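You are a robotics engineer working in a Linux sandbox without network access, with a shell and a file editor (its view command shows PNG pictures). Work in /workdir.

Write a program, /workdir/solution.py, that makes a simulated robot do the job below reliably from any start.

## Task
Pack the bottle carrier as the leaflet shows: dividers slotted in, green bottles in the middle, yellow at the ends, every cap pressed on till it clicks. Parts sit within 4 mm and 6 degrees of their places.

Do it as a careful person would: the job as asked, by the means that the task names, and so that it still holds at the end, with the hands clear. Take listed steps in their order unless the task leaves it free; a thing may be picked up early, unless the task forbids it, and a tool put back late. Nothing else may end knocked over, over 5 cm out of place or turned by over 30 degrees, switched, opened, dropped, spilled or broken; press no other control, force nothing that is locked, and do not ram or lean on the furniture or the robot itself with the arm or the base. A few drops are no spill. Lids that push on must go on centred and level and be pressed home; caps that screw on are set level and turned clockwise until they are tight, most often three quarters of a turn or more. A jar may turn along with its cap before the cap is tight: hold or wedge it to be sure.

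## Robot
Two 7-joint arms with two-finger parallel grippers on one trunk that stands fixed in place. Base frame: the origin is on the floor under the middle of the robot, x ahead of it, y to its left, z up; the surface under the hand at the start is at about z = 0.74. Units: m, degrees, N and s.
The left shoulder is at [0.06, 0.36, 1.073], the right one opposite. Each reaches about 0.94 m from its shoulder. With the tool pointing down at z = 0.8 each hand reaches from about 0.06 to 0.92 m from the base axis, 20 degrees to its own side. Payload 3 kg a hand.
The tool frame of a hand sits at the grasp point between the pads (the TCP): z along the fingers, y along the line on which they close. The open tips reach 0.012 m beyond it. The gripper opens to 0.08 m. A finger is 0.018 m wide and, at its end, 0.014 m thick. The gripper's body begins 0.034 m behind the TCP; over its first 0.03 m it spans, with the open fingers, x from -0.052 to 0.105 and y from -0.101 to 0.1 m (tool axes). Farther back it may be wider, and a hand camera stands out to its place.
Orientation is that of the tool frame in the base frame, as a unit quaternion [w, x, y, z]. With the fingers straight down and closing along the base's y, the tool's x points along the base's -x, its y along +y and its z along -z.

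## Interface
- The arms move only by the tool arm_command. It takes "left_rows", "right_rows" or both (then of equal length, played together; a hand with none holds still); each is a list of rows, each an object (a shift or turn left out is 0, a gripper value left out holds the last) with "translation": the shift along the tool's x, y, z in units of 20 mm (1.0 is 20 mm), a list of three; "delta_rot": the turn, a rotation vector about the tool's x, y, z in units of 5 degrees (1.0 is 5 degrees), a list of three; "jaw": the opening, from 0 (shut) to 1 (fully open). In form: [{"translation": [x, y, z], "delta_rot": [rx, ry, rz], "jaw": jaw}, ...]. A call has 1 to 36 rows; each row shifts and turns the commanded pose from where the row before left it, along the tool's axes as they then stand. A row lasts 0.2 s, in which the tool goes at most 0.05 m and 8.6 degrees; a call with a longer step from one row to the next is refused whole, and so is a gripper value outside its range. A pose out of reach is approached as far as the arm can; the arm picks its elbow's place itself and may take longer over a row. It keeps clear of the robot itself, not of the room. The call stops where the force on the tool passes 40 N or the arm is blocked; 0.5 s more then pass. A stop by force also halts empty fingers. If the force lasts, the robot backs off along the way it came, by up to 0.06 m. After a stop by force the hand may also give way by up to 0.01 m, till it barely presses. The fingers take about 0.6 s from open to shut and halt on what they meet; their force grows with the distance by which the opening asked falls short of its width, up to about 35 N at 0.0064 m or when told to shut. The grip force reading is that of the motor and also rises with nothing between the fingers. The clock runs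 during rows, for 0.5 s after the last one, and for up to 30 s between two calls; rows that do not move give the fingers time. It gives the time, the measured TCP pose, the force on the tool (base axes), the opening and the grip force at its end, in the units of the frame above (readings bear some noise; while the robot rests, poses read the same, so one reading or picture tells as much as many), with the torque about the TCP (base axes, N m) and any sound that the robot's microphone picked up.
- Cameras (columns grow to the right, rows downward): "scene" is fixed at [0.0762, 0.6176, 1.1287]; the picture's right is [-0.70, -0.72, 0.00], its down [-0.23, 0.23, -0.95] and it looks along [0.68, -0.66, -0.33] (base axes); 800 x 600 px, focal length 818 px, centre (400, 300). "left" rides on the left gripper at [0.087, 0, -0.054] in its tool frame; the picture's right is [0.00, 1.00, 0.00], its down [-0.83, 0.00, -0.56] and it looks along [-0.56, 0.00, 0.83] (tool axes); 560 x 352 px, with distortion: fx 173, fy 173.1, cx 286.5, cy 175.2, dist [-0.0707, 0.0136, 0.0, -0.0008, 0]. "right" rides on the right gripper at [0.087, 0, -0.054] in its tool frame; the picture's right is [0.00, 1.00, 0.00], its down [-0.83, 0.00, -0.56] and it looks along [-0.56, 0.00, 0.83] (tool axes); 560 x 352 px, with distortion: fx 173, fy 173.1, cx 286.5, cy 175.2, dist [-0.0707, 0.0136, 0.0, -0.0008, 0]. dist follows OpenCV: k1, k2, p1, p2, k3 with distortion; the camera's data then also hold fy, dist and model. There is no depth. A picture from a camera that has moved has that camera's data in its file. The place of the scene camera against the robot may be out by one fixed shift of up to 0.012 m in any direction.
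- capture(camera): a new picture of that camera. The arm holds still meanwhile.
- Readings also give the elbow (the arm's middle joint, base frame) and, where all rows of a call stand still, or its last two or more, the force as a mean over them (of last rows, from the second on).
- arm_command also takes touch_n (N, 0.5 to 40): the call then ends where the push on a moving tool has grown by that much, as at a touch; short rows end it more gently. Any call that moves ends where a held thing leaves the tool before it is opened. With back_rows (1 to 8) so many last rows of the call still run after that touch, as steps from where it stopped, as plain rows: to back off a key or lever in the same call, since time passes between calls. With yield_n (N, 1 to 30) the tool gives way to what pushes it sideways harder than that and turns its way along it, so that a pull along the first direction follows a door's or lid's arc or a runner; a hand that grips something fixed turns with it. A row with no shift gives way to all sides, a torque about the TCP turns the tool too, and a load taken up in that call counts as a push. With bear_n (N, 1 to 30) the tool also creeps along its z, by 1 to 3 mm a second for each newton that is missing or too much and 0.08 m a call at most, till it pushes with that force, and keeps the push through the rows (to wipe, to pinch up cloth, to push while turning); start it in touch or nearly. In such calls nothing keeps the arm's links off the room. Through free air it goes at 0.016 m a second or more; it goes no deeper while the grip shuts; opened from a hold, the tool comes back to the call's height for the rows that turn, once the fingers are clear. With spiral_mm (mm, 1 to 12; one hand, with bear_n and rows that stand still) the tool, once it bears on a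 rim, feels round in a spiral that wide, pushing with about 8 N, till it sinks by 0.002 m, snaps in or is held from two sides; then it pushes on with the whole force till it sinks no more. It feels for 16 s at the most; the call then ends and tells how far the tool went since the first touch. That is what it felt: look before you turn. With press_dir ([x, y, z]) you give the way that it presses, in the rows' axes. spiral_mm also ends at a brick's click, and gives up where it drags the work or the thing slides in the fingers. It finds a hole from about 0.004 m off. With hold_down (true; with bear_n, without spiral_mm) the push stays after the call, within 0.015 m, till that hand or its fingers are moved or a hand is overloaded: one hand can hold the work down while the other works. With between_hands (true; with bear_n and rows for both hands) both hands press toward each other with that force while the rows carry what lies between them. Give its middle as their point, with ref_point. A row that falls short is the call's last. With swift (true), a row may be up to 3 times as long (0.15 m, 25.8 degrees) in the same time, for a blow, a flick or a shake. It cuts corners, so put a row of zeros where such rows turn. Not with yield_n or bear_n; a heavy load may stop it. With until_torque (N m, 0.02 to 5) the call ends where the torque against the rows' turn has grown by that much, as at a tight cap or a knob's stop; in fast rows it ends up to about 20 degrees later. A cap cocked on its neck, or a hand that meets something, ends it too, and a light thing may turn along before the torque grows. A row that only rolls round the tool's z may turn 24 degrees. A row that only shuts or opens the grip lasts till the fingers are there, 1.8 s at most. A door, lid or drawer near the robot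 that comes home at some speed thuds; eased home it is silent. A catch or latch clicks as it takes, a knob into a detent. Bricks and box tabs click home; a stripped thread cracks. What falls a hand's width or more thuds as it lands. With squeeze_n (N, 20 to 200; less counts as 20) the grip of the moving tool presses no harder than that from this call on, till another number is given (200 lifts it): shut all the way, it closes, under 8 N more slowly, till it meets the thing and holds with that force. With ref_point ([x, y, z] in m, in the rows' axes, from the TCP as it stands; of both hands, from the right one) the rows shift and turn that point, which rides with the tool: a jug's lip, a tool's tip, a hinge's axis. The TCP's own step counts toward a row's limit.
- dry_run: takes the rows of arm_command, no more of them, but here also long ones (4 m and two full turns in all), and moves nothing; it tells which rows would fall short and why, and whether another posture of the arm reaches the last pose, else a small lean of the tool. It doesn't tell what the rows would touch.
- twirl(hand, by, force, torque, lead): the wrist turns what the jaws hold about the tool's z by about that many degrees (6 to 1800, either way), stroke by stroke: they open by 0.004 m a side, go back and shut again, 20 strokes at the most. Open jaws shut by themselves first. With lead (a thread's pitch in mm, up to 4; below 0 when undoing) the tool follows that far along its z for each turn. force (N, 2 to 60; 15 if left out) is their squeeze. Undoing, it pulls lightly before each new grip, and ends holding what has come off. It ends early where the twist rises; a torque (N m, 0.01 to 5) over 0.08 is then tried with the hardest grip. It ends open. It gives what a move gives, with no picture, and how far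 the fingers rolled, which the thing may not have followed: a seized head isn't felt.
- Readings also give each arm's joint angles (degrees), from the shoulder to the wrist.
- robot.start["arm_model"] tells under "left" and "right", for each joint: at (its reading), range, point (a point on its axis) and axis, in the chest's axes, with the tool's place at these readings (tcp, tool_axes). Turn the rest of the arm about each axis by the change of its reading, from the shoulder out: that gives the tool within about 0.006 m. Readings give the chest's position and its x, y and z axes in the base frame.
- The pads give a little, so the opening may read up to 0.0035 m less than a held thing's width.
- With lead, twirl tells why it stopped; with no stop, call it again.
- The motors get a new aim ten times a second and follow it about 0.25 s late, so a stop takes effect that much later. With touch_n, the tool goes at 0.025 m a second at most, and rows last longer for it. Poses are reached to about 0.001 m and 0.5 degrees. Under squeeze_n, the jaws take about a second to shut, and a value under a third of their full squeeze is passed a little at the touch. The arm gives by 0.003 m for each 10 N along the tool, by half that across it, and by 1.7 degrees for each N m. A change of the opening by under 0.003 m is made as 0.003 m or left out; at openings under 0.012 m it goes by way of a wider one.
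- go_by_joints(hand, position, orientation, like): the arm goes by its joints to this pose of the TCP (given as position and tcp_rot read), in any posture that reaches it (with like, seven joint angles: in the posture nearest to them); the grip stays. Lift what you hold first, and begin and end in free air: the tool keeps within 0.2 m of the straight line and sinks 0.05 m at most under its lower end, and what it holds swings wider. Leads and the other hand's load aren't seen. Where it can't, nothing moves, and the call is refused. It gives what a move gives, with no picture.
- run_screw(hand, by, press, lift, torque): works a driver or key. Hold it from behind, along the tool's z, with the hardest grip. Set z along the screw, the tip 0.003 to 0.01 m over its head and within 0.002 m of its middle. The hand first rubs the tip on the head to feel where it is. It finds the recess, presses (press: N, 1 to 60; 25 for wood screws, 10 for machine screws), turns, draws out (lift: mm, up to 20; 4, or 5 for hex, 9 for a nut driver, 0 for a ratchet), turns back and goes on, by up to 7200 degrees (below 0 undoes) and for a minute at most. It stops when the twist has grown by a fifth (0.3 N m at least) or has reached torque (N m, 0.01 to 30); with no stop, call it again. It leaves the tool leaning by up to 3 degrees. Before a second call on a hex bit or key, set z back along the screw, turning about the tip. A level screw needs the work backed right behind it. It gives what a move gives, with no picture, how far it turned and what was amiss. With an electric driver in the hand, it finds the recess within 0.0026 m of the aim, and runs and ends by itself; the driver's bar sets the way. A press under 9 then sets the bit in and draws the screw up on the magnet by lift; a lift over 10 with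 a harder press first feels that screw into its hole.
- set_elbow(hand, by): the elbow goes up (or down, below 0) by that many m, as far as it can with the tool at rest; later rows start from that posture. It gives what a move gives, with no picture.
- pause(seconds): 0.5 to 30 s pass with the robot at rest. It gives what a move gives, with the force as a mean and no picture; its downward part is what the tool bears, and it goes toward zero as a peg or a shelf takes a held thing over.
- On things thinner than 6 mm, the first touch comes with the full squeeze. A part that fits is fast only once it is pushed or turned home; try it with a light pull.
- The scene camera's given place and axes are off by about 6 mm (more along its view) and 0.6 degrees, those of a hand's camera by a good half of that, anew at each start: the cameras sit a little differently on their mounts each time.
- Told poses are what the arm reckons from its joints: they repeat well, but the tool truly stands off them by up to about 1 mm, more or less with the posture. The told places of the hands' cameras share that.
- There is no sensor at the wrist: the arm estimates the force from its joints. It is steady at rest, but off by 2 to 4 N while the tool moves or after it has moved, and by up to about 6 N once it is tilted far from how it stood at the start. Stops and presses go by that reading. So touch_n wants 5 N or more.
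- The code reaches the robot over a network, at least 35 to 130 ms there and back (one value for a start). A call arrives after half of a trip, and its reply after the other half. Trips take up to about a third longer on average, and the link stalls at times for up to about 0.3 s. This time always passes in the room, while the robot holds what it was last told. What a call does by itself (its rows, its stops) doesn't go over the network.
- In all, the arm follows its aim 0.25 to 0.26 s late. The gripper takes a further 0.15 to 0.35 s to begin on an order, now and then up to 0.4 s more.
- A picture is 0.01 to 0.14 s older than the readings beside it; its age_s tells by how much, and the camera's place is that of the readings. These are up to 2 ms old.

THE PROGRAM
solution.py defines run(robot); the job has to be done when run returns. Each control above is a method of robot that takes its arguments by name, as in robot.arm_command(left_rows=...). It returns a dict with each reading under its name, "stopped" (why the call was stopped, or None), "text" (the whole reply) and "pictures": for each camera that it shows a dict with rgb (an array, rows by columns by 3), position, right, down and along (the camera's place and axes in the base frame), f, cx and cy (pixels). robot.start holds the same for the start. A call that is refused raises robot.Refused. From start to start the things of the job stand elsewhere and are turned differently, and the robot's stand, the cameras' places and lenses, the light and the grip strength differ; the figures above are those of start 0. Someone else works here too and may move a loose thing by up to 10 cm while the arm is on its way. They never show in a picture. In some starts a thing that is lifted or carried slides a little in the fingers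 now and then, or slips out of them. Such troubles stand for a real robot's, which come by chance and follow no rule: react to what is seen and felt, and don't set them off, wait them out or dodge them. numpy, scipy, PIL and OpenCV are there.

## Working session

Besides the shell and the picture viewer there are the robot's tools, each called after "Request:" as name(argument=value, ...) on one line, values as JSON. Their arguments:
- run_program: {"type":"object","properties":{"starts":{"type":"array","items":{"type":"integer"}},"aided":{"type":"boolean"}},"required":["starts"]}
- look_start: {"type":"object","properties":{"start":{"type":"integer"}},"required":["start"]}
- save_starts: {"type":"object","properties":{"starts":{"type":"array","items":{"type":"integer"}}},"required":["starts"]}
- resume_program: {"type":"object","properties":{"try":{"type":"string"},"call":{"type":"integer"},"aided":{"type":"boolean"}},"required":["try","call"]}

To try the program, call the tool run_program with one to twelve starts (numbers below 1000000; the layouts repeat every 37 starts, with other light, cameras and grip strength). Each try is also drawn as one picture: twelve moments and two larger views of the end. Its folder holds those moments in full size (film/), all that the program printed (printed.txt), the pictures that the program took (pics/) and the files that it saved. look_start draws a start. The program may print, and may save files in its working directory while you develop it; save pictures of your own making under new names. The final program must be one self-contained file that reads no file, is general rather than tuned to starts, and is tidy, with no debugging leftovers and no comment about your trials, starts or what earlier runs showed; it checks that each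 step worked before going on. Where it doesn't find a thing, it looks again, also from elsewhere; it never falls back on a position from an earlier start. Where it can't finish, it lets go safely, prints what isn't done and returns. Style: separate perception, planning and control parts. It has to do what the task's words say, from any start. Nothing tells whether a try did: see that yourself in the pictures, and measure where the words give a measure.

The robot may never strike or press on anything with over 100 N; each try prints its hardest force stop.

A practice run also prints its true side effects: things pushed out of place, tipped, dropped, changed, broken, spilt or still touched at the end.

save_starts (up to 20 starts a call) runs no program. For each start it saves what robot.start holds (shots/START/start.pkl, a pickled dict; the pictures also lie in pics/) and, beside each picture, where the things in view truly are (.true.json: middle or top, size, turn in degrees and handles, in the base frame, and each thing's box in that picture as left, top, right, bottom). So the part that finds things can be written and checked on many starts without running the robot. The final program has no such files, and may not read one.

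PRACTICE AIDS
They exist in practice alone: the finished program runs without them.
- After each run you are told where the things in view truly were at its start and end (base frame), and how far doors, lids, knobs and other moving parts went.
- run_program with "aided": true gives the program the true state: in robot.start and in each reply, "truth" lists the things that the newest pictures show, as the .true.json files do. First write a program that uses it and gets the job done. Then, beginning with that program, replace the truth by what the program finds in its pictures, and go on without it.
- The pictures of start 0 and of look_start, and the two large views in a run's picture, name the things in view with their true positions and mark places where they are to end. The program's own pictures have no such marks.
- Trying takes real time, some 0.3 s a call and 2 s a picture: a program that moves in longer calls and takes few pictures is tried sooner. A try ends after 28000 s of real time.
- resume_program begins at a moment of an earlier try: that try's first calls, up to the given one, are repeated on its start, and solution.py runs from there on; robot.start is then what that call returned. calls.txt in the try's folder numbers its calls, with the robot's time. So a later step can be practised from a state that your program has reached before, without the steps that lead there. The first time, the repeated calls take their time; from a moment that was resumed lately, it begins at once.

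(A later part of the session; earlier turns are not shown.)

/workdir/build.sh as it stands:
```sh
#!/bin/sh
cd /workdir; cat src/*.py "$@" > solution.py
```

```bash
cd /workdir && cat src/50_job.py; cat dev_tail.py; cat ed.py
```

```text
# ======================================================================================
# The job
# ======================================================================================

MOST_SETBACKS = 25
LEAST_SLIP = {"cap": 0.002, **dict.fromkeys(DIVIDERS, 0.0), **dict.fromkeys(BOTTLES, 0.0025)}
HOVER = 0.042          # of the TCP over a cap or a neck when its place is measured
REST = (0.42, 0.42, 1.15)
# Viewpoints of the left hand (x, y, z, yaw); those of the right hand are their mirror images.
VIEWPOINTS = ((0.68, 0.03, 1.02, 0), (0.74, 0.20, 1.03, 0), (0.70, 0.40, 1.03, 0), (0.42, 0.33, 1.05, 0))
MORE_VIEWPOINTS = ((0.52, 0.10, 1.00, 0), (0.72, 0.14, 0.98, -90), (0.76, 0.32, 0.98, -70), (0.56, 0.36, 0.98, 40))


class Job:
    def __init__(self, robot):
        self.robot = robot
        self.arms = {arm.side: arm for arm in (Arm(robot, "left"), Arm(robot, "right"))}
        self.scene = Scene()
        self.homes = {}
        self.calibrated = self.surveyed = self.inspected = False
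        self.rack_pulled = self.rack_returned = self.carrier_returned = False

    # ---- Looking

    def rest(self, arm):
        goal = Pose.hand(np.multiply(REST, (1, arm.side, 1)), 0)
        if np.linalg.norm(arm.aim.at - goal.at) > 0.02:
            arm.travel(goal)

    def use(self, side):
        """The arm of this side, with the other one out of its way."""
        self.rest(self.arms[-side])
        return self.arms[side]

    def look_from(self, side, pose):
        arm = self.use(side)
        arm.travel(within_reach(side, pose))
        return arm.look()

    def look_round(self, viewpoints):
        return [self.look_from(side, Pose.hand((x, side * y, z), side * yaw))
                for side in (1, -1) for x, y, z, yaw in viewpoints]

    def calibrate(self):
        carrier = self.scene.carrier
        views = [arm.look() for arm in self.arms.values()]
        if search_carrier(views)[1] < 0.2:
            views += self.look_round(VIEWPOINTS[:2])
        carrier.pose = search_carrier(views)[0]
        for side, arm in self.arms.items():
            views = [self.look_from(side, Pose.hand(carrier.pose.at + offset, yaw))
                     for offset, yaw in (((0.06, 0, 0.23), 0), ((0, -0.02 * side, 0.22), -90 * side))]
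            carrier.pose = search_carrier(views)[0]
            carrier.pose, fit = calibrate_hand_camera(arm.camera, views, carrier)
            if fit.support < 0.8:
                arm.camera.mount = MOUNT
                raise Setback("the carrier was not seen clearly")
        self.calibrated = True

    def survey(self):
        views = self.look_round(VIEWPOINTS)
        missing = read_scene(self.scene, views)
        if missing:
            missing = read_scene(self.scene, views + self.look_round(MORE_VIEWPOINTS))
        if missing:
            raise Setback("not found: " + ", ".join(NAMES[kind] for kind in missing))
        self.homes = self.homes or {"carrier": self.scene.carrier.pose, "rack": self.scene.rack.pose}
        self.surveyed = True

    def look_from_aside(self, arm):
        """What the other hand sees of this hand's load and of the carrier."""
        other = self.arms[-arm.side]
        other.travel(side_viewpoint(other.side, arm.held), FULL_OPENING)
        return other.look()

    def follow_carrier(self, arm, view):
        """Correct the carrier's pose; if this view does not bear it out, look from further away."""
        scene, back = self.scene, arm.aim
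        before = scene.carrier.pose
        if track_carrier(scene, [view], [arm.held] if arm.load else []):
            return
        views = [self.look_from(arm.side, Pose.hand(before.at + offset, 0).at_height(1.08))
                 for offset in ((0.08, 0, 0), (0.04, 0.14 * arm.side, 0))]
        if not find_carrier(scene, views) or distance(before, scene.carrier.pose) > 0.008:
            raise Setback("the carrier is not where it was")
        arm.travel(back)

    def check_load(self, arm, view):
        """Correct how the load lies in the hand if it has slid."""
        held = arm.held
        if held.kind in DIVIDERS:
            pose = measure_from_aside(self.scene, self.look_from_aside(arm), held, arm.pose)
        else:
            pose = measure_held(view, held, arm.pose)
        if pose and np.linalg.norm(pose.at - held.pose.at) > LEAST_SLIP[held.kind]:
            arm.load.pose = arm.pose.inverse() * pose

    # ---- Taking and sliding

    def reach_for(self, pick, thing):
        """Bring the fingers round a thing, checking from close by where it really is, and shut them."""
        scene, arm = self.scene, self.use(pick.side)
        grip = thing.pose.inverse() * pick.tool
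        views = []
        if thing.kind in DIVIDERS:
            views.append(self.look_from(arm.side, Pose.hand(thing.pose.at, wrap(thing.pose.yaw, 0, 180))
                                        .at_height(CLEAR_HEIGHT + 0.02)))
        arm.travel(pick.tool.at_height(carry_height(pick.tool)), PICK_OPENING[thing.kind])
        views.append(arm.look())
        found = track_carrier(scene, views) if thing is scene.carrier else locate(scene, thing, views)
        if found and thing.kind == "cap":
            arm.lower((thing.pose * grip).at_height(TABLE + CAP_HEIGHT + HOVER))
            found = locate(scene, thing, [arm.look()])
        if not found:
            raise Setback(f"the {NAMES[thing.kind]} is not where it was")
        arm.lower(thing.pose * grip)
        arm.grip(thing.kind)
        return arm

    def take(self, pick, thing):
        arm = self.reach_for(pick, thing)
        arm.load = as_gripped(arm.pose, thing)
        self.scene.remove(thing)
        arm.rise()
        return arm

    def clear_away(self, things, reserved=()):
        """Move one of these things to a free spot."""
        scene = self.scene
        plan = plan_clearing(scene, things)
        if plan is None:
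            raise Setback("what is in the way cannot be gripped")
        self.park(self.take(*plan), [*reserved, Thing("carrier", self.homes["carrier"])])

    def park(self, arm, reserved):
        put = plan_parking(self.scene, arm.side, arm.load, arm.pose.xy, reserved)
        if put.tool is None:
            raise Setback("there is no free spot on the table")
        arm.travel(put.tool.shifted(z=0.015))
        arm.push(put.tool, GENTLE)
        thing = Thing(arm.load.kind, Pose.flat(*arm.held.pose.xy, arm.held.pose.yaw))
        self.scene.loose.append(thing)
        arm.release(thing.kind)
        if not locate(self.scene, thing, [arm.look()]):
            raise Setback(f"the {NAMES[thing.kind]} does not stand where it was put")

    def slide(self, slide, body):
        """Carry out a slide of the carrier or the rack; False if something had to be cleared away first."""
        scene = self.scene
        if slide.blockers:
            self.clear_away(slide.blockers, [body.moved_to(body.pose.shifted(*slide.shift))])
            return False
        if slide.handle is None:
            return True
        arm = self.reach_for(slide.pick, slide.handle)
        start = arm.pose.at
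        arm.try_move(arm.aim.shifted(*slide.shift), step=SLOW_STEP, touch_n=2 * GENTLE)
        moved = body.pose.shifted(*((arm.pose.at - start) * [1, 1, 0]))
        arm.release(slide.handle.kind)
        if body is scene.carrier:
            body.pose = moved
            self.follow_carrier(arm, arm.look())
        else:
            scene.move_rack(moved)
        return True

    # ---- Putting parts in

    def plan_put(self, arm, seat):
        put = put_option(arm.side, arm.load, self.scene.seated(seat).pose, seat_obstacles(self.scene, seat))
        if put.tool is None:
            self.park(arm, [])
            raise Setback(f"the {arm.name} hand cannot get to the place of the {NAMES[seat.kind]}")
        return put.tool

    def look_at_seat(self, arm, goal):
        arm.travel(goal)
        view = arm.look()
        self.follow_carrier(arm, view)
        self.check_load(arm, view)
        return view

    def insert(self, arm, seat):
        """Lower a divider into its slots or a bottle into its cell."""
        depth = CARRIER_HEIGHT - CARRIER_FLOOR
        tool = self.plan_put(arm, seat)
        for offset in ((0, 0), (0, 0), (0.0015, 0), (-0.0015, 0), (0, 0.002), (0, -0.002)):
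            self.look_at_seat(arm, tool.shifted(z=depth + 0.05) if seat.kind in DIVIDERS
                              else tool.at_height(carry_height(tool, arm.load)))
            tool = tool_for(self.scene.seated(seat).pose * Pose.flat(*offset, 0, 0), arm.load, tool)
            if not arm.try_move(tool.at_height(arm.aim.at[2]), tool.shifted(z=depth + 0.01), touch_n=GENTLE):
                continue
            arm.settle(tool.shifted(z=depth + 0.004), 0.0004 if seat.kind in DIVIDERS else 0.001)
            left = arm.push(tool, GENTLE)
            if 0.003 < left < 0.02:
                left = arm.push(tool, 2 * GENTLE)
            if left < 0.006:
                seat.filled = True
                return arm.release(seat.kind)
        raise Setback(f"the {NAMES[seat.kind]} does not go in")

    def put_cap_on(self, arm, seat):
        scene = self.scene
        tool = self.plan_put(arm, seat)
        bottle = Thing("green", (scene.carrier.pose * seat.place).at_height(TABLE + CARRIER_FLOOR))
        for offset in ((0, 0), (0.0012, 0), (-0.0012, 0), (0, 0.0012), (0, -0.0012), (0.0024, 0), (-0.0024, 0)):
            view = self.look_at_seat(arm, tool.at_height(TABLE + CARRIER_FLOOR + BOTTLE_HEIGHT + HOVER))
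            mouth = locate_neck(view, bottle, [arm.held])
            if mouth is None:
                raise Setback("the neck of a bottle is not seen")
            tool = tool_for(Pose(mouth), arm.load, tool) * Pose.flat(*offset, 0, 0)
            arm.settle(tool.shifted(z=0.003))
            home = tool.shifted(z=-CAP_OVERLAP)
            if arm.push(home, GENTLE) < CAP_OVERLAP / 2:
                clicked = arm.heard_click
                arm.push(home, FIRM, 0.03)
                clicked |= arm.heard_click
                seat.filled = True
                arm.release("cap")
                if not clicked:
                    print("no click")
                return
        raise Setback("the cap does not go on")

    def deliver(self, arm, seat):
        (self.put_cap_on if seat.kind == "cap" else self.insert)(arm, seat)

    def transfer(self, things, seats):
        plan = plan_transfer(self.scene, things, seats)
        if plan is None:
            return self.clear_away(things)
        pick, thing, seat = plan
        if pick.blockers:
            return self.clear_away(pick.blockers, [thing])
        self.deliver(self.take(pick, thing), seat)

    # ---- The order of the work

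    def divider_step(self, seat):
        scene = self.scene
        if not self.rack_pulled:
            pull = plan_rack_pull(scene)
            if pull.shift is None:
                raise Setback("the dividers are out of reach")
            making_way = plan_work_spot(scene, pull.shift)
            if making_way.handle:
                return self.slide(making_way, scene.carrier)
            self.rack_pulled = self.slide(pull, scene.rack)
            return
        if len(scene.racked) == 1 and not self.rack_returned:
            self.rack_returned = self.slide(plan_rack_return(scene, self.homes["rack"]), scene.rack)
            return
        self.transfer([divider for divider in scene.racked if divider.kind == seat.kind][-1:], [seat])

    def step(self):
        """Do the next thing that is due; False when nothing is left."""
        scene = self.scene
        seat = next((seat for seat in scene.seats if not seat.filled), None)
        holder = next((arm for arm in self.arms.values() if arm.load), None)
        if not self.calibrated:
            self.calibrate()
        elif holder:
            if seat.kind == holder.load.kind:
                self.deliver(holder, seat)
            else:
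                self.park(holder, [])
        elif not self.surveyed:
            self.survey()
        elif seat is None:
            return False
        elif seat.kind in DIVIDERS:
            self.divider_step(seat)
        elif not self.carrier_returned:
            self.carrier_returned = self.slide(plan_packing_spot(scene, self.homes["carrier"]), scene.carrier)
        else:
            self.transfer([thing for thing in scene.loose if thing.kind == seat.kind], scene.open_seats(seat.kind))
        return True

    def work(self):
        for _ in range(MOST_SETBACKS):
            try:
                while self.step():
                    pass
                break
            except Setback as setback:
                print(f"Looking again: {setback}.")
                self.surveyed = False
        for arm in self.arms.values():
            self.rest(arm)


def run(robot):
    Job(robot).work()


# ---------------- dev only
import pickle, traceback
np.set_printoptions(precision=1,suppress=True,linewidth=200)
LOG=[]; STATE={'truth':None,'prev':None,'n':0}
LF=open('log.txt','w')
def log(*a): print(*a,file=LF,flush=True)
def both(*a): print(*a); log(*a)
def tpose(x): return np.array(x['centre'])
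def _look(self):
    g=self.robot.capture(camera=self.name); T=g.get('truth'); STATE['n']+=1
    p=g['pictures'][self.name]
    LOG.append((self.name,p,self.reading('position'),self.opening,(self.camera.mount.at,self.camera.mount.axes),self.camera.cast,T,
                (self.load.kind,self.load.pose.at,self.load.pose.axes) if self.load else None))
    line=f'  look {len(LOG)-1} call {STATE["n"]} {self.name} {self.pose.at*1e3} yaw {self.pose.yaw:.0f}'
    if T:
        held=None
        if self.load:
            h=self.held; held=min(range(len(T)),key=lambda i:np.linalg.norm(tpose(T[i])-h.middle)); x=T[held]
            if np.linalg.norm(tpose(x)-h.middle)<0.03: line+=f' held[{held}] true-believed {(tpose(x)-h.middle)@self.pose.axes*1e3} tilt {x["tilt"]} ({h.pose.tilt:.1f})'
            else: held=None
        P=STATE['truth']
        if P and len(P)==len(T):
            for i,(a,b) in enumerate(zip(P,T)):
                d=np.linalg.norm(tpose(a)-tpose(b))
                if i!=held and a['name']==b['name'] and d>0.0035: line+=f'\n      moved [{i}] {b["name"]} {tpose(a)*1e3}->{tpose(b)*1e3} tilt {b["tilt"]} yaw {b["yaw"]}'
        STATE['truth']=T
    log(line)
    return self.view_of(p)
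Arm.look=_look
_send0=Arm._send
def _send(self,rows,**o):
    STATE['n']+=1
    try: return _send0(self,rows,**o)
    finally:
        r=self.reply
        ex=[l for l in r['text'].split('\n') if not any(l.startswith(k) for k in ('t:','left_','right_','chest','left joint','right joint','truth'))]
        if r['stopped'] or r.get('heard') or 'out of reach' in r['text']:
            log(f'    call {STATE["n"]} t={r["t"]} {self.name} {o} at {self.pose.at*1e3} F {np.array(self.reading("ft_force"))} w {self.opening} {str(ex).split('; the commanded')[0].replace('the force on the tool changed by as much as was asked','touch')[:200]} {r.get('heard') or ''}')
Arm._send=_send
_grip=Arm.grip
def _g(self,kind):
    try: return _grip(self,kind)
    finally: log(f'    grip {kind} w {self.opening} at {self.pose.at*1e3} F {self.reading("gripper_force")}')
Arm.grip=_g
def near_truth(th):
    T=STATE['truth']
    if not T: return ''
    x=min(T,key=lambda x:np.linalg.norm(tpose(x)-th.middle)); d=tpose(x)-th.middle
    return f'true-est {d*1e3} dyaw {wrap(x["yaw"]+90-th.pose.yaw,0,180):.1f}' if np.linalg.norm(d)<0.03 else ''
_refine=refine
def refine(*a,**k):
    r=_refine(*a,**k); STATE['fit']=r[1]; return r
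def fitinfo(): f=STATE['fit']; return f'sup {f.support:.2f} n {f.count} weak {f.weakest:.2f} v {f.values}'
def trace(name,info):
    f=globals()[name]
    def g(*a,**k):
        r=f(*a,**k); log('   ',name,info(r,*a,**k)); return r
    globals()[name]=g
trace('locate',lambda r,s,t,v:f'{t.kind} {r} {fitinfo()} {near_truth(t)}')
trace('carrier_in',lambda r,s,*a,**k:f'{fitinfo()} '+(f'{r.xy*1e3} {r.yaw:.1f}' if r else 'None'))
trace('locate_neck',lambda r,v,b,f:f'{fitinfo()} '+(near_truth(b.moved_to(Pose(r-UP*BOTTLE_HEIGHT))) if r is not None else 'None'))
def moved(h,r,t): return f'change(tool) {(r.at-h.pose.at)@t.axes*1e3} turn {turn_between(h.pose.axes,r.axes)} '+near_truth(h.moved_to(r)) if r is not None else 'None'
trace('measure_held',lambda r,v,h,t,*o:f'{h.kind} {fitinfo()} '+moved(h,r,t))
trace('measure_from_aside',lambda r,s,v,h,t:moved(h,r,t))
trace('read_scene',lambda r,s,v:f'missing {r} carrier {s.carrier.pose.xy*1e3} rack {s.rack.pose.xy*1e3} {s.rack.pose.yaw:.1f} '+' '.join(f'{t.kind[0]}{t.pose.xy*1e3}' for t in s.loose))
trace('calibrate_hand_camera',lambda r,*a:f'{r[1].support:.2f} {r[1].values}')
def desc(x):
    if isinstance(x,Thing): return f'{x.kind}{x.pose.xy*1e3}'
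    if isinstance(x,Arm): return x.name
    if isinstance(x,Seat): return f'seat:{x.kind}{x.place.xy*1e3}'
    if isinstance(x,Option): return f'opt({x.cost:.1f},{x.side},yaw {x.tool.yaw:.0f},lean {180-x.tool.tilt:.0f})'
    if isinstance(x,Slide): return f'slide({x.cost:.1f},{None if x.shift is None else x.shift*1e3},{[desc(b) for b in x.blockers]})'
    if isinstance(x,(list,frozenset,tuple)): return str([desc(b) for b in x])
    return str(x)
def step_trace(name):
    f=getattr(Job,name)
    def g(self,*a,**k):
        log(f'{name} [call {STATE["n"]}]',*map(desc,a))
        try: return f(self,*a,**k)
        except Setback as e:
            if not getattr(e,'told',0): e.told=1; both(f'!! call {STATE["n"]} look {len(LOG)-1} in {name}: {e}')
            raise
    setattr(Job,name,g)
for n in ('calibrate','survey','take','clear_away','park','slide','insert','put_cap_on'): step_trace(n)
_push=Arm.push
def _p(self,goal,force,*a):
    r=_push(self,goal,force,*a); log(f'    push {force} left {r*1e3:.1f} side {(self.pose.at-goal.at)[:2]*1e3}'); return r
Arm.push=_p
MOST_SETBACKS=5
def run(robot):
    try: Job(robot).work()
    except Exception: both(traceback.format_exc())
    finally:
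        both('calls',STATE['n'],'looks',len(LOG)); pickle.dump(LOG,open('log.pkl','wb'))
def sub(f,a,b):
    f=[p for p in __import__('glob').glob(f'/workdir/src/{f}*')][0] if f[0].isdigit() else f
    s=open(f).read(); assert s.count(a)==1,(f,a,s.count(a)); open(f,'w').write(s.replace(a,b))
def between(f,a,b,new):
    """replace from the start of a up to (not including) b"""
    f=[p for p in __import__('glob').glob(f'/workdir/src/{f}*')][0] if f[0].isdigit() else f
    s=open(f).read(); assert s.count(a)==1,(f,a,s.count(a)); i=s.index(a); j=s.index(b,i+1) if b else len(s)
    open(f,'w').write(s[:i]+new+s[j:])
```

```bash
cd /workdir && ./build.sh dev_tail.py && python -c "import solution" && rm -f log.txt; cat dv.py; ls runs | tail -20
```

```text
import glob,pickle,time,sys
exec(''.join(open(f).read() for f in sorted(glob.glob('/workdir/src/*.py'))))
from tools import sheet
np.set_printoptions(precision=2,suppress=True,linewidth=200)
def load_log(run):
    out=[]
    for h,p,pos,op,off,cast,truth,*more in pickle.load(open(f'/workdir/runs/{run}/log.pkl','rb')):
        cam=Camera(p); cam.mount=off if isinstance(off,Pose) else Pose(*off) if isinstance(off,tuple) else MOUNT.nudged(off); cam.cast=cast
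        v=View(cam,p,pos,op); v.truth=truth; v.hand=h; v.load=Thing(more[0][0],Pose(*more[0][1:])) if more and more[0] else None; out.append(v)
    return out
def bgr(v): return v.picture['rgb'][...,::-1].copy()
def zoom(v,box=(180,130,400,310),s=3,curves=(),label=None):
    x0,y0,x1,y1=box
    im=cv2.resize(bgr(v)[y0:y1,x0:x1],None,fx=s,fy=s,interpolation=cv2.INTER_CUBIC)
    for c in curves:
        if c.view is not v: continue
        for p,u in zip(c.pixels,c.usable):
            q=(p-[x0,y0]+0.5)*s-0.5
            cv2.circle(im,(int(q[0]*8),int(q[1]*8)),8,(255,0,255) if u else (255,255,0),-1,cv2.LINE_AA,3)
    if label is not None: cv2.putText(im,str(label),(4,16),0,0.55,(255,0,0),2)
    return im
def start_views(k):
    S=pickle.load(open(f'/workdir/shots/{k}/start.pkl','rb'))
    V=[View(Camera(S['pictures'][h]),S['pictures'][h],S[h+'_position'],0.08) for h in ('left','right')]
    import json
    T={}
    for c in ('scene','left','right'):
        for x in json.load(open(f'/workdir/shots/{k}/pics/000_{c}.true.json'))['things']: T[tuple(x['centre'])]=x
    return V,list(T.values())
SURV=(37,39,40,42,44,48,50,52,53)
def survey_views(k):
    V=load_log(f'013_start{k}')
    cams={v.hand:v.camera for v in V}
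    for v in V: v.camera=cams[v.hand]
    T=V[-1].truth
    return V,T
def marks(v,curves,box,s=4,reach=2,label=None,others=()):
    x0,y0,x1,y1=box
    im=cv2.resize(bgr(v)[y0:y1,x0:x1],None,fx=s,fy=s,interpolation=cv2.INTER_CUBIC)
    for c in curves:
        c=c._replace(usable=c.usable&~v.hidden(c.points,others))
        e,f=find_edges(c,reach)
        for p,u,q,g in zip(c.pixels,c.usable,e,f):
            if not u: continue
            d=lambda p,col,r: cv2.circle(im,tuple(int(a*8) for a in ((p-[x0,y0]+0.5)*s-0.5)),r,col,-1,cv2.LINE_AA,3)
            ok=g and np.linalg.norm(p-q)<0.8
            d(p,(255,255,0) if ok else (255,0,255),12)
            if g and not ok: d(q,(255,0,0),10)
    if label is not None: cv2.putText(im,str(label),(4,16),0,0.55,(255,0,0),2)
    return im
def around(v,p,w,h):
    x,y=v.project(p); x=int(np.clip(x-w/2,0,560-w)); y=int(np.clip(y-h/2,0,352-h)); return (x,y,x+w,y+h)
013_start42
013_start44
013_start48
013_start50
013_start52
013_start53
013_start55
014_start0
014_start2
014_start3
014_start5
015_start2
016_start0
016_start11
016_start2
016_start3
016_start5
016_start7
017_start3
018_start3
```

Request:
run_program(starts=[0,3,5,7], aided=true)

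```text
start 0: the program ran to its end; ended at 900 s after 443 calls; force stops 0; side effects: none; picture: runs/019_start0/film.png
truly, at the start (base frame, m): long divider middle [0.889, -0.022, 0.773], turned -88.0 degrees; short divider middle [0.787, -0.025, 0.773], turned -88.0 degrees; short divider middle [0.821, -0.024, 0.773], turned -88.0 degrees; short divider middle [0.855, -0.023, 0.773], turned -88.0 degrees; refill bottle middle [0.718, 0.194, 0.809], turned -72.0 degrees; refill bottle middle [0.832, 0.122, 0.809], turned -29.0 degrees; refill bottle middle [0.685, 0.331, 0.809], turned -15.0 degrees; refill bottle middle [0.792, 0.323, 0.809], turned 78.0 degrees; refill bottle middle [0.74, -0.179, 0.809], turned 96.0 degrees; refill bottle middle [0.847, -0.21, 0.809], turned 169.0 degrees; refill bottle middle [0.689, -0.318, 0.809], turned -164.0 degrees; refill bottle middle [0.803, -0.325, 0.809], turned -103.0 degrees; bottle cap middle [0.588, 0.014, 0.751], turned 177.0 degrees; bottle cap middle [0.549, 0.225, 0.751], turned 131.0 degrees; bottle cap middle [0.572, 0.167, 0.751], turned -39.0 degrees; bottle cap middle [0.584, 0.365, 0.751], turned -23.0 degrees
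truly, at the end (base frame, m): long divider middle [0.655, 0.0, 0.772], turned -90.0 degrees; short divider middle [0.656, -0.052, 0.772], turned 180.0 degrees; short divider middle [0.656, 0.052, 0.772], turned 0.0 degrees; short divider middle [0.655, 0.0, 0.772], turned 180.0 degrees; refill bottle middle [0.629, 0.027, 0.813], turned -87.0 degrees; refill bottle middle [0.629, 0.077, 0.813], turned 105.0 degrees; refill bottle middle [0.681, 0.079, 0.813], turned -60.0 degrees; refill bottle middle [0.68, 0.027, 0.813], turned 77.0 degrees; refill bottle middle [0.682, -0.078, 0.813], turned 110.0 degrees; refill bottle middle [0.628, -0.027, 0.813], turned -161.0 degrees; refill bottle middle [0.682, -0.027, 0.813], turned -150.0 degrees; refill bottle middle [0.628, -0.078, 0.813], turned -104.0 degrees; bottle cap middle [0.629, 0.027, 0.877], turned -49.0 degrees; bottle cap middle [0.629, 0.077, 0.877], turned 146.0 degrees; bottle cap middle [0.68, 0.027, 0.877], turned -9.0 degrees; bottle cap middle [0.681, 0.079, 0.877], turned -23.0 degrees
!! call 151 look 40 in take: the cap is not where it was
Looking again: the cap is not where it was.
calls 443 looks 98

start 3: the program ran to its end; ended at 823 s after 413 calls; force stops 0; side effects: none; picture: runs/019_start3/film.png
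truly, at the start (base frame, m): long divider middle [0.846, 0.001, 0.773], turned -87.0 degrees; short divider middle [0.744, -0.004, 0.773], turned -87.0 degrees; short divider middle [0.778, -0.002, 0.773], turned -87.0 degrees; short divider middle [0.812, 0.0, 0.773], turned -87.0 degrees; refill bottle middle [0.774, 0.119, 0.809], turned -117.0 degrees; refill bottle middle [0.735, 0.203, 0.809], turned -52.0 degrees; refill bottle middle [0.645, 0.324, 0.809], turned 23.0 degrees; refill bottle middle [0.811, 0.283, 0.809], turned 49.0 degrees; refill bottle middle [0.628, -0.192, 0.809], turned 113.0 degrees; refill bottle middle [0.824, -0.15, 0.809], turned 166.0 degrees; refill bottle middle [0.655, -0.286, 0.809], turned -153.0 degrees; refill bottle middle [0.815, -0.245, 0.809], turned -151.0 degrees; bottle cap middle [0.66, 0.192, 0.751], turned 41.0 degrees; bottle cap middle [0.551, 0.212, 0.751], turned 110.0 degrees; bottle cap middle [0.442, 0.247, 0.751], turned -123.0 degrees; bottle cap middle [0.625, 0.254, 0.751], turned 103.0 degrees
truly, at the end (base frame, m): long divider middle [0.624, 0.0, 0.772], turned -91.0 degrees; short divider middle [0.625, 0.053, 0.772], turned -1.0 degrees; short divider middle [0.624, 0.0, 0.772], turned -1.0 degrees; refill bottle middle [0.599, 0.028, 0.813], turned -149.0 degrees; refill bottle middle [0.599, 0.078, 0.813], turned -68.0 degrees; refill bottle middle [0.65, 0.079, 0.813], turned 22.0 degrees; refill bottle middle [0.651, 0.025, 0.813], turned 48.0 degrees; refill bottle middle [0.649, -0.079, 0.813], turned 111.0 degrees; refill bottle middle [0.596, -0.028, 0.813], turned -165.0 degrees; refill bottle middle [0.649, -0.027, 0.813], turned -124.0 degrees; refill bottle middle [0.596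, -0.076, 0.813], turned -167.0 degrees; bottle cap middle [0.651, 0.025, 0.877], turned 85.0 degrees; bottle cap middle [0.65, 0.079, 0.877], turned 125.0 degrees; bottle cap middle [0.599, 0.078, 0.877], turned -109.0 degrees; bottle cap middle [0.599, 0.028, 0.877], turned 117.0 degrees; bottle cap middle [0.596, -0.028, 0.877], turned -22.0 degrees
calls 413 looks 85

start 5: the program ran to its end; ended at 932 s after 463 calls; force stops 0; side effects: none; picture: runs/019_start5/film.png
truly, at the start (base frame, m): long divider middle [0.867, -0.001, 0.773], turned -90.0 degrees; short divider middle [0.765, -0.001, 0.773], turned -90.0 degrees; short divider middle [0.799, -0.001, 0.773], turned -90.0 degrees; short divider middle [0.833, -0.001, 0.773], turned -90.0 degrees; refill bottle middle [0.63, 0.163, 0.809], turned 129.0 degrees; refill bottle middle [0.797, 0.118, 0.809], turned -28.0 degrees; refill bottle middle [0.808, 0.204, 0.809], turned -27.0 degrees; refill bottle middle [0.752, 0.295, 0.809], turned 68.0 degrees; refill bottle middle [0.632, -0.157, 0.809], turned 99.0 degrees; refill bottle middle [0.781, -0.137, 0.809], turned 159.0 degrees; refill bottle middle [0.638, -0.328, 0.809], turned -163.0 degrees; refill bottle middle [0.682, -0.248, 0.809], turned -92.0 degrees; bottle cap middle [0.481, 0.03, 0.751], turned -25.0 degrees; bottle cap middle [0.529, 0.106, 0.751], turned -138.0 degrees; bottle cap middle [0.513, 0.182, 0.751], turned 127.0 degrees; bottle cap middle [0.562, 0.396, 0.751], turned 15.0 degrees
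truly, at the end (base frame, m): long divider middle [0.624, 0.0, 0.772], turned -90.0 degrees; short divider middle [0.624, -0.052, 0.772], turned 1.0 degrees; short divider middle [0.624, 0.052, 0.772], turned 0.0 degrees; short divider middle [0.624, 0.0, 0.772], turned 1.0 degrees; refill bottle middle [0.651, 0.027, 0.813], turned 99.0 degrees; refill bottle middle [0.65, 0.079, 0.813], turned -73.0 degrees; refill bottle middle [0.596, 0.078, 0.813], turned -11.0 degrees; refill bottle middle [0.597, 0.027, 0.813], turned 68.0 degrees; refill bottle middle [0.597, -0.078, 0.813], turned 99.0 degrees; refill bottle middle [0.649, -0.027, 0.813], turned 144.0 degrees; refill bottle middle [0.597, -0.028, 0.813], turned -118.0 degrees; refill bottle middle [0.649, -0.078, 0.813], turned -110.0 degrees; bottle cap middle [0.597, 0.027, 0.877], turned -54.0 degrees; bottle cap middle [0.65, 0.079, 0.877], turned 177.0 degrees; bottle cap middle [0.651, 0.027, 0.877], turned 143.0 degrees; bottle cap middle [0.596, 0.078, 0.877], turned 16.0 degrees
!! call 296 look 65 in take: the cap is not where it was
Looking again: the cap is not where it was.
calls 463 looks 100

start 7: the program ran to its end; ended at 888 s after 423 calls; force stops 0; side effects: none; picture: runs/019_start7/film.png
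truly, at the start (base frame, m): long divider middle [0.85, -0.018, 0.773], turned -99.0 degrees; short divider middle [0.749, -0.002, 0.773], turned -99.0 degrees; short divider middle [0.783, -0.007, 0.773], turned -99.0 degrees; short divider middle [0.817, -0.012, 0.773], turned -99.0 degrees; refill bottle middle [0.634, 0.2, 0.809], turned -125.0 degrees; refill bottle middle [0.803, 0.161, 0.809], turned 66.0 degrees; refill bottle middle [0.687, 0.275, 0.809], turned 9.0 degrees; refill bottle middle [0.759, 0.298, 0.809], turned 67.0 degrees; refill bottle middle [0.74, -0.116, 0.809], turned 93.0 degrees; refill bottle middle [0.65, -0.169, 0.809], turned 146.0 degrees; refill bottle middle [0.643, -0.272, 0.809], turned 155.0 degrees; refill bottle middle [0.817, -0.177, 0.809], turned -147.0 degrees; bottle cap middle [0.472, 0.116, 0.751], turned 23.0 degrees; bottle cap middle [0.52, 0.05, 0.751], turned 170.0 degrees; bottle cap middle [0.401, 0.202, 0.751], turned 74.0 degrees; bottle cap middle [0.441, 0.319, 0.751], turned -56.0 degrees
truly, at the end (base frame, m): long divider middle [0.624, 0.0, 0.772], turned -90.0 degrees; short divider middle [0.624, -0.052, 0.772], turned 180.0 degrees; short divider middle [0.624, 0.052, 0.772], turned 0.0 degrees; short divider middle [0.624, 0.0, 0.772], turned -180.0 degrees; refill bottle middle [0.651, 0.026, 0.813], turned -155.0 degrees; refill bottle middle [0.649, 0.079, 0.813], turned 36.0 degrees; refill bottle middle [0.597, 0.079, 0.813], turned -6.0 degrees; refill bottle middle [0.597, 0.028, 0.813], turned 67.0 degrees; refill bottle middle [0.599, -0.077, 0.813], turned 124.0 degrees; refill bottle middle [0.599, -0.026, 0.813], turned 176.0 degrees; refill bottle middle [0.651, -0.025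, 0.813], turned 140.0 degrees; refill bottle middle [0.65, -0.077, 0.813], turned -117.0 degrees; bottle cap middle [0.597, 0.028, 0.877], turned 23.0 degrees; bottle cap middle [0.649, 0.079, 0.877], turned 156.0 degrees; bottle cap middle [0.597, 0.079, 0.877], turned 15.0 degrees; bottle cap middle [0.651, 0.026, 0.877], turned -55.0 degrees
calls 423 looks 87
```

View /workdir/runs/019_start0/film.png

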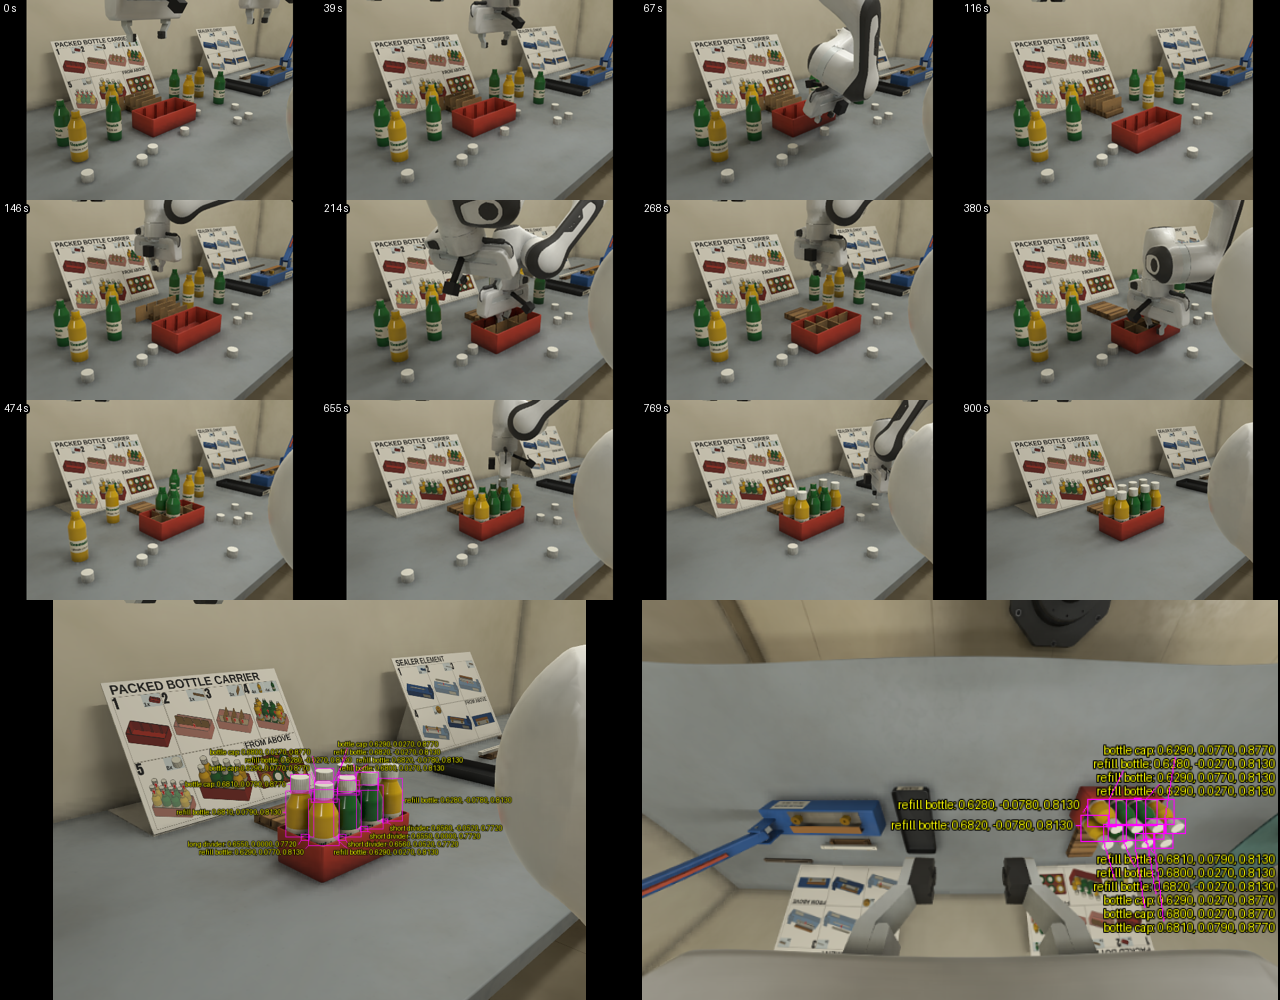

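```bash
cd /workdir && grep -n "put_cap_on" runs/019_start0/log.txt | head -3; awk '/^put_cap_on/{c++} c>=1 && c<=3' runs/019_start0/log.txt | cut -c1-260; grep -h "no click" runs/019_*/printed.txt | wc -l
```

```text
245:put_cap_on [call 299] right seat:cap[ 26. -78.]
260:put_cap_on [call 317] left seat:cap[26. 78.]
276:put_cap_on [call 334] right seat:cap[-26. -78.]
put_cap_on [call 299] right seat:cap[ 26. -78.]
  look 73 call 301 right [679.8 -79.5 924.9] yaw 45
    carrier_in sup 0.88 n 30 weak 0.88 v [ 0.1 -0.1  0.5] [654.1  -1.2] 0.0
    measure_held cap sup 0.85 n 40 weak 0.40 v [ 1.   0.  -0.3  0. ] change(tool) [-1.   0.   0.3] turn [0. 0. 0.] 
    locate_neck sup 0.88 n 15 weak 0.88 v [-0.1  0.5] true-est [ 0.8 -0.2 -0.5] dyaw 20.0
    call 306 t=651.8 right {'touch_n': 7.0} at [679.5 -78.3 882.5] F [-2.2 -0.3  1.5] w 0.029 ["stopped in row 6 (right hand): touch 
    push 7.0 left 1.3 side [0.2 0.5]
    call 307 t=654.8 right {'touch_n': 30.0} at [682.3 -77.1 881.5] F [-3.4  0.9  3.9] w 0.029 ['heard: snap', "stopped in row 12 (right hand): touch snap
    push 30.0 left 0.3 side [3.  1.7]
take [call 309] opt(0.0,1,yaw -45,lean 0) cap[583.9 363.4]
  look 74 call 312 left [583.3 362.4 925.9] yaw -45
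    locate cap True sup 1.00 n 18 weak 1.00 v [-0.3  0.7] true-est [0.4 0.9 0. ] dyaw 67.0
  look 75 call 314 left [583.  364.1 804.3] yaw -45
    locate cap True sup 1.00 n 18 weak 1.00 v [-0.2  0.4] true-est [0.6 0.5 0. ] dyaw 67.0
    grip cap w 0.029 at [583.3 364.8 755.8] F 34.9
put_cap_on [call 317] left seat:cap[26. 78.]
  look 76 call 319 left [680.1  76.  924.6] yaw -45 held[15] true-believed [-0.3  0.6 -0.2] tilt 0 (0.0)
    carrier_in sup 0.97 n 33 weak 0.96 v [ 0.3  0.9 -0.4] [654.4  -0.3] -0.4
    measure_held cap sup 0.85 n 40 weak 0.40 v [ 1.1 -0.1 -0.1  0.3] change(tool) [-1.1 -0.1  0.1] turn [-0.   0.3 -0. ] true-est [-0.1  1.   0.3] dyaw -68.0
    locate_neck sup 0.94 n 16 weak 0.94 v [-0.6  1.8] true-est [ 0.5  0.4 -0.5] dyaw 30.0
    call 323 t=684.6 left {'touch_n': 7.0} at [679.4  78.9 883.4] F [-2.   0.1 -1.7] w 0.029 ["stopped in row 7 (left hand): touch 
    push 7.0 left 1.6 side [0.2 0.1]
    call 324 t=687.1 left {'touch_n': 30.0} at [680.4  78.7 881.9] F [-0.2 -0.4 -0.3] w 0.029 ['heard: snap', "stopped in row 10 (left hand): touch snap
    push 30.0 left 0.1 side [ 1.2 -0.1]
take [call 326] opt(0.0,-1,yaw 60,lean 0) cap[ 516.6 -186.7]
  look 77 call 329 right [ 516.7 -186.2  925.5] yaw 60
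      moved [15] bottle cap [681.  76. 920.]->[680.  79. 877.] tilt 0 yaw -23.0
    locate cap True sup 1.00 n 18 weak 1.00 v [ 0.  -0.2] 
  look 78 call 331 right [ 516.8 -186.2  804.5] yaw 60
    locate cap True sup 0.89 n 16 weak 0.89 v [ 0.3 -0.3] 
    grip cap w 0.0288 at [ 516.7 -187.2  755.5] F 35.6
put_cap_on [call 334] right seat:cap[-26. -78.]
  look 79 call 336 right [628.4 -77.8 924.7] yaw 45
    carrier_in sup 1.00 n 21 weak 1.00 v [-0.5 -0.4  0.2] [653.9  -0.7] -0.2
    measure_held cap sup 0.89 n 42 weak 0.80 v [ 0.4  0.1  0.2 -0. ] change(tool) [-0.4  0.1 -0.2] turn [ 0. -0. -0.] 
    locate_neck sup 0.71 n 12 weak 0.71 v [-1.7 -0.9] true-est [ 0.9  0.  -0.5] dyaw -14.0
    call 341 t=717.6 right {'touch_n': 7.0} at [626.  -78.6 882.9] F [-1.  -0.1  0.1] w 0.0286 ["stopped in row 7 (right hand): touch 
    push 7.0 left 1.4 side [0.  0.5]
    call 342 t=720.3 right {'touch_n': 30.0} at [628.  -77.5 881.8] F [-2.5 -0.3 -0.7] w 0.0286 ['heard: snap', "stopped in row 11 (right hand): touch snap
    push 30.0 left 0.3 side [2.  1.6]
take [call 344] opt(0.0,1,yaw -60,lean 0) cap[548.9 224.6]
  look 80 call 347 left [547.8 224.1 924.9] yaw -60
    locate cap True sup 1.00 n 18 weak 1.00 v [-0.1 -0.1] true-est [0.3 0.5 0. ] dyaw 41.0
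  look 81 call 349 left [548.1 224.3 804.3] yaw -60
    locate cap True sup 1.00 n 18 weak 1.00 v [0.4 0.6] true-est [-0.2 -0.1  0. ] dyaw 41.0
    grip cap w 0.0288 at [549.  225.9 756.5] F 34.8
0
```

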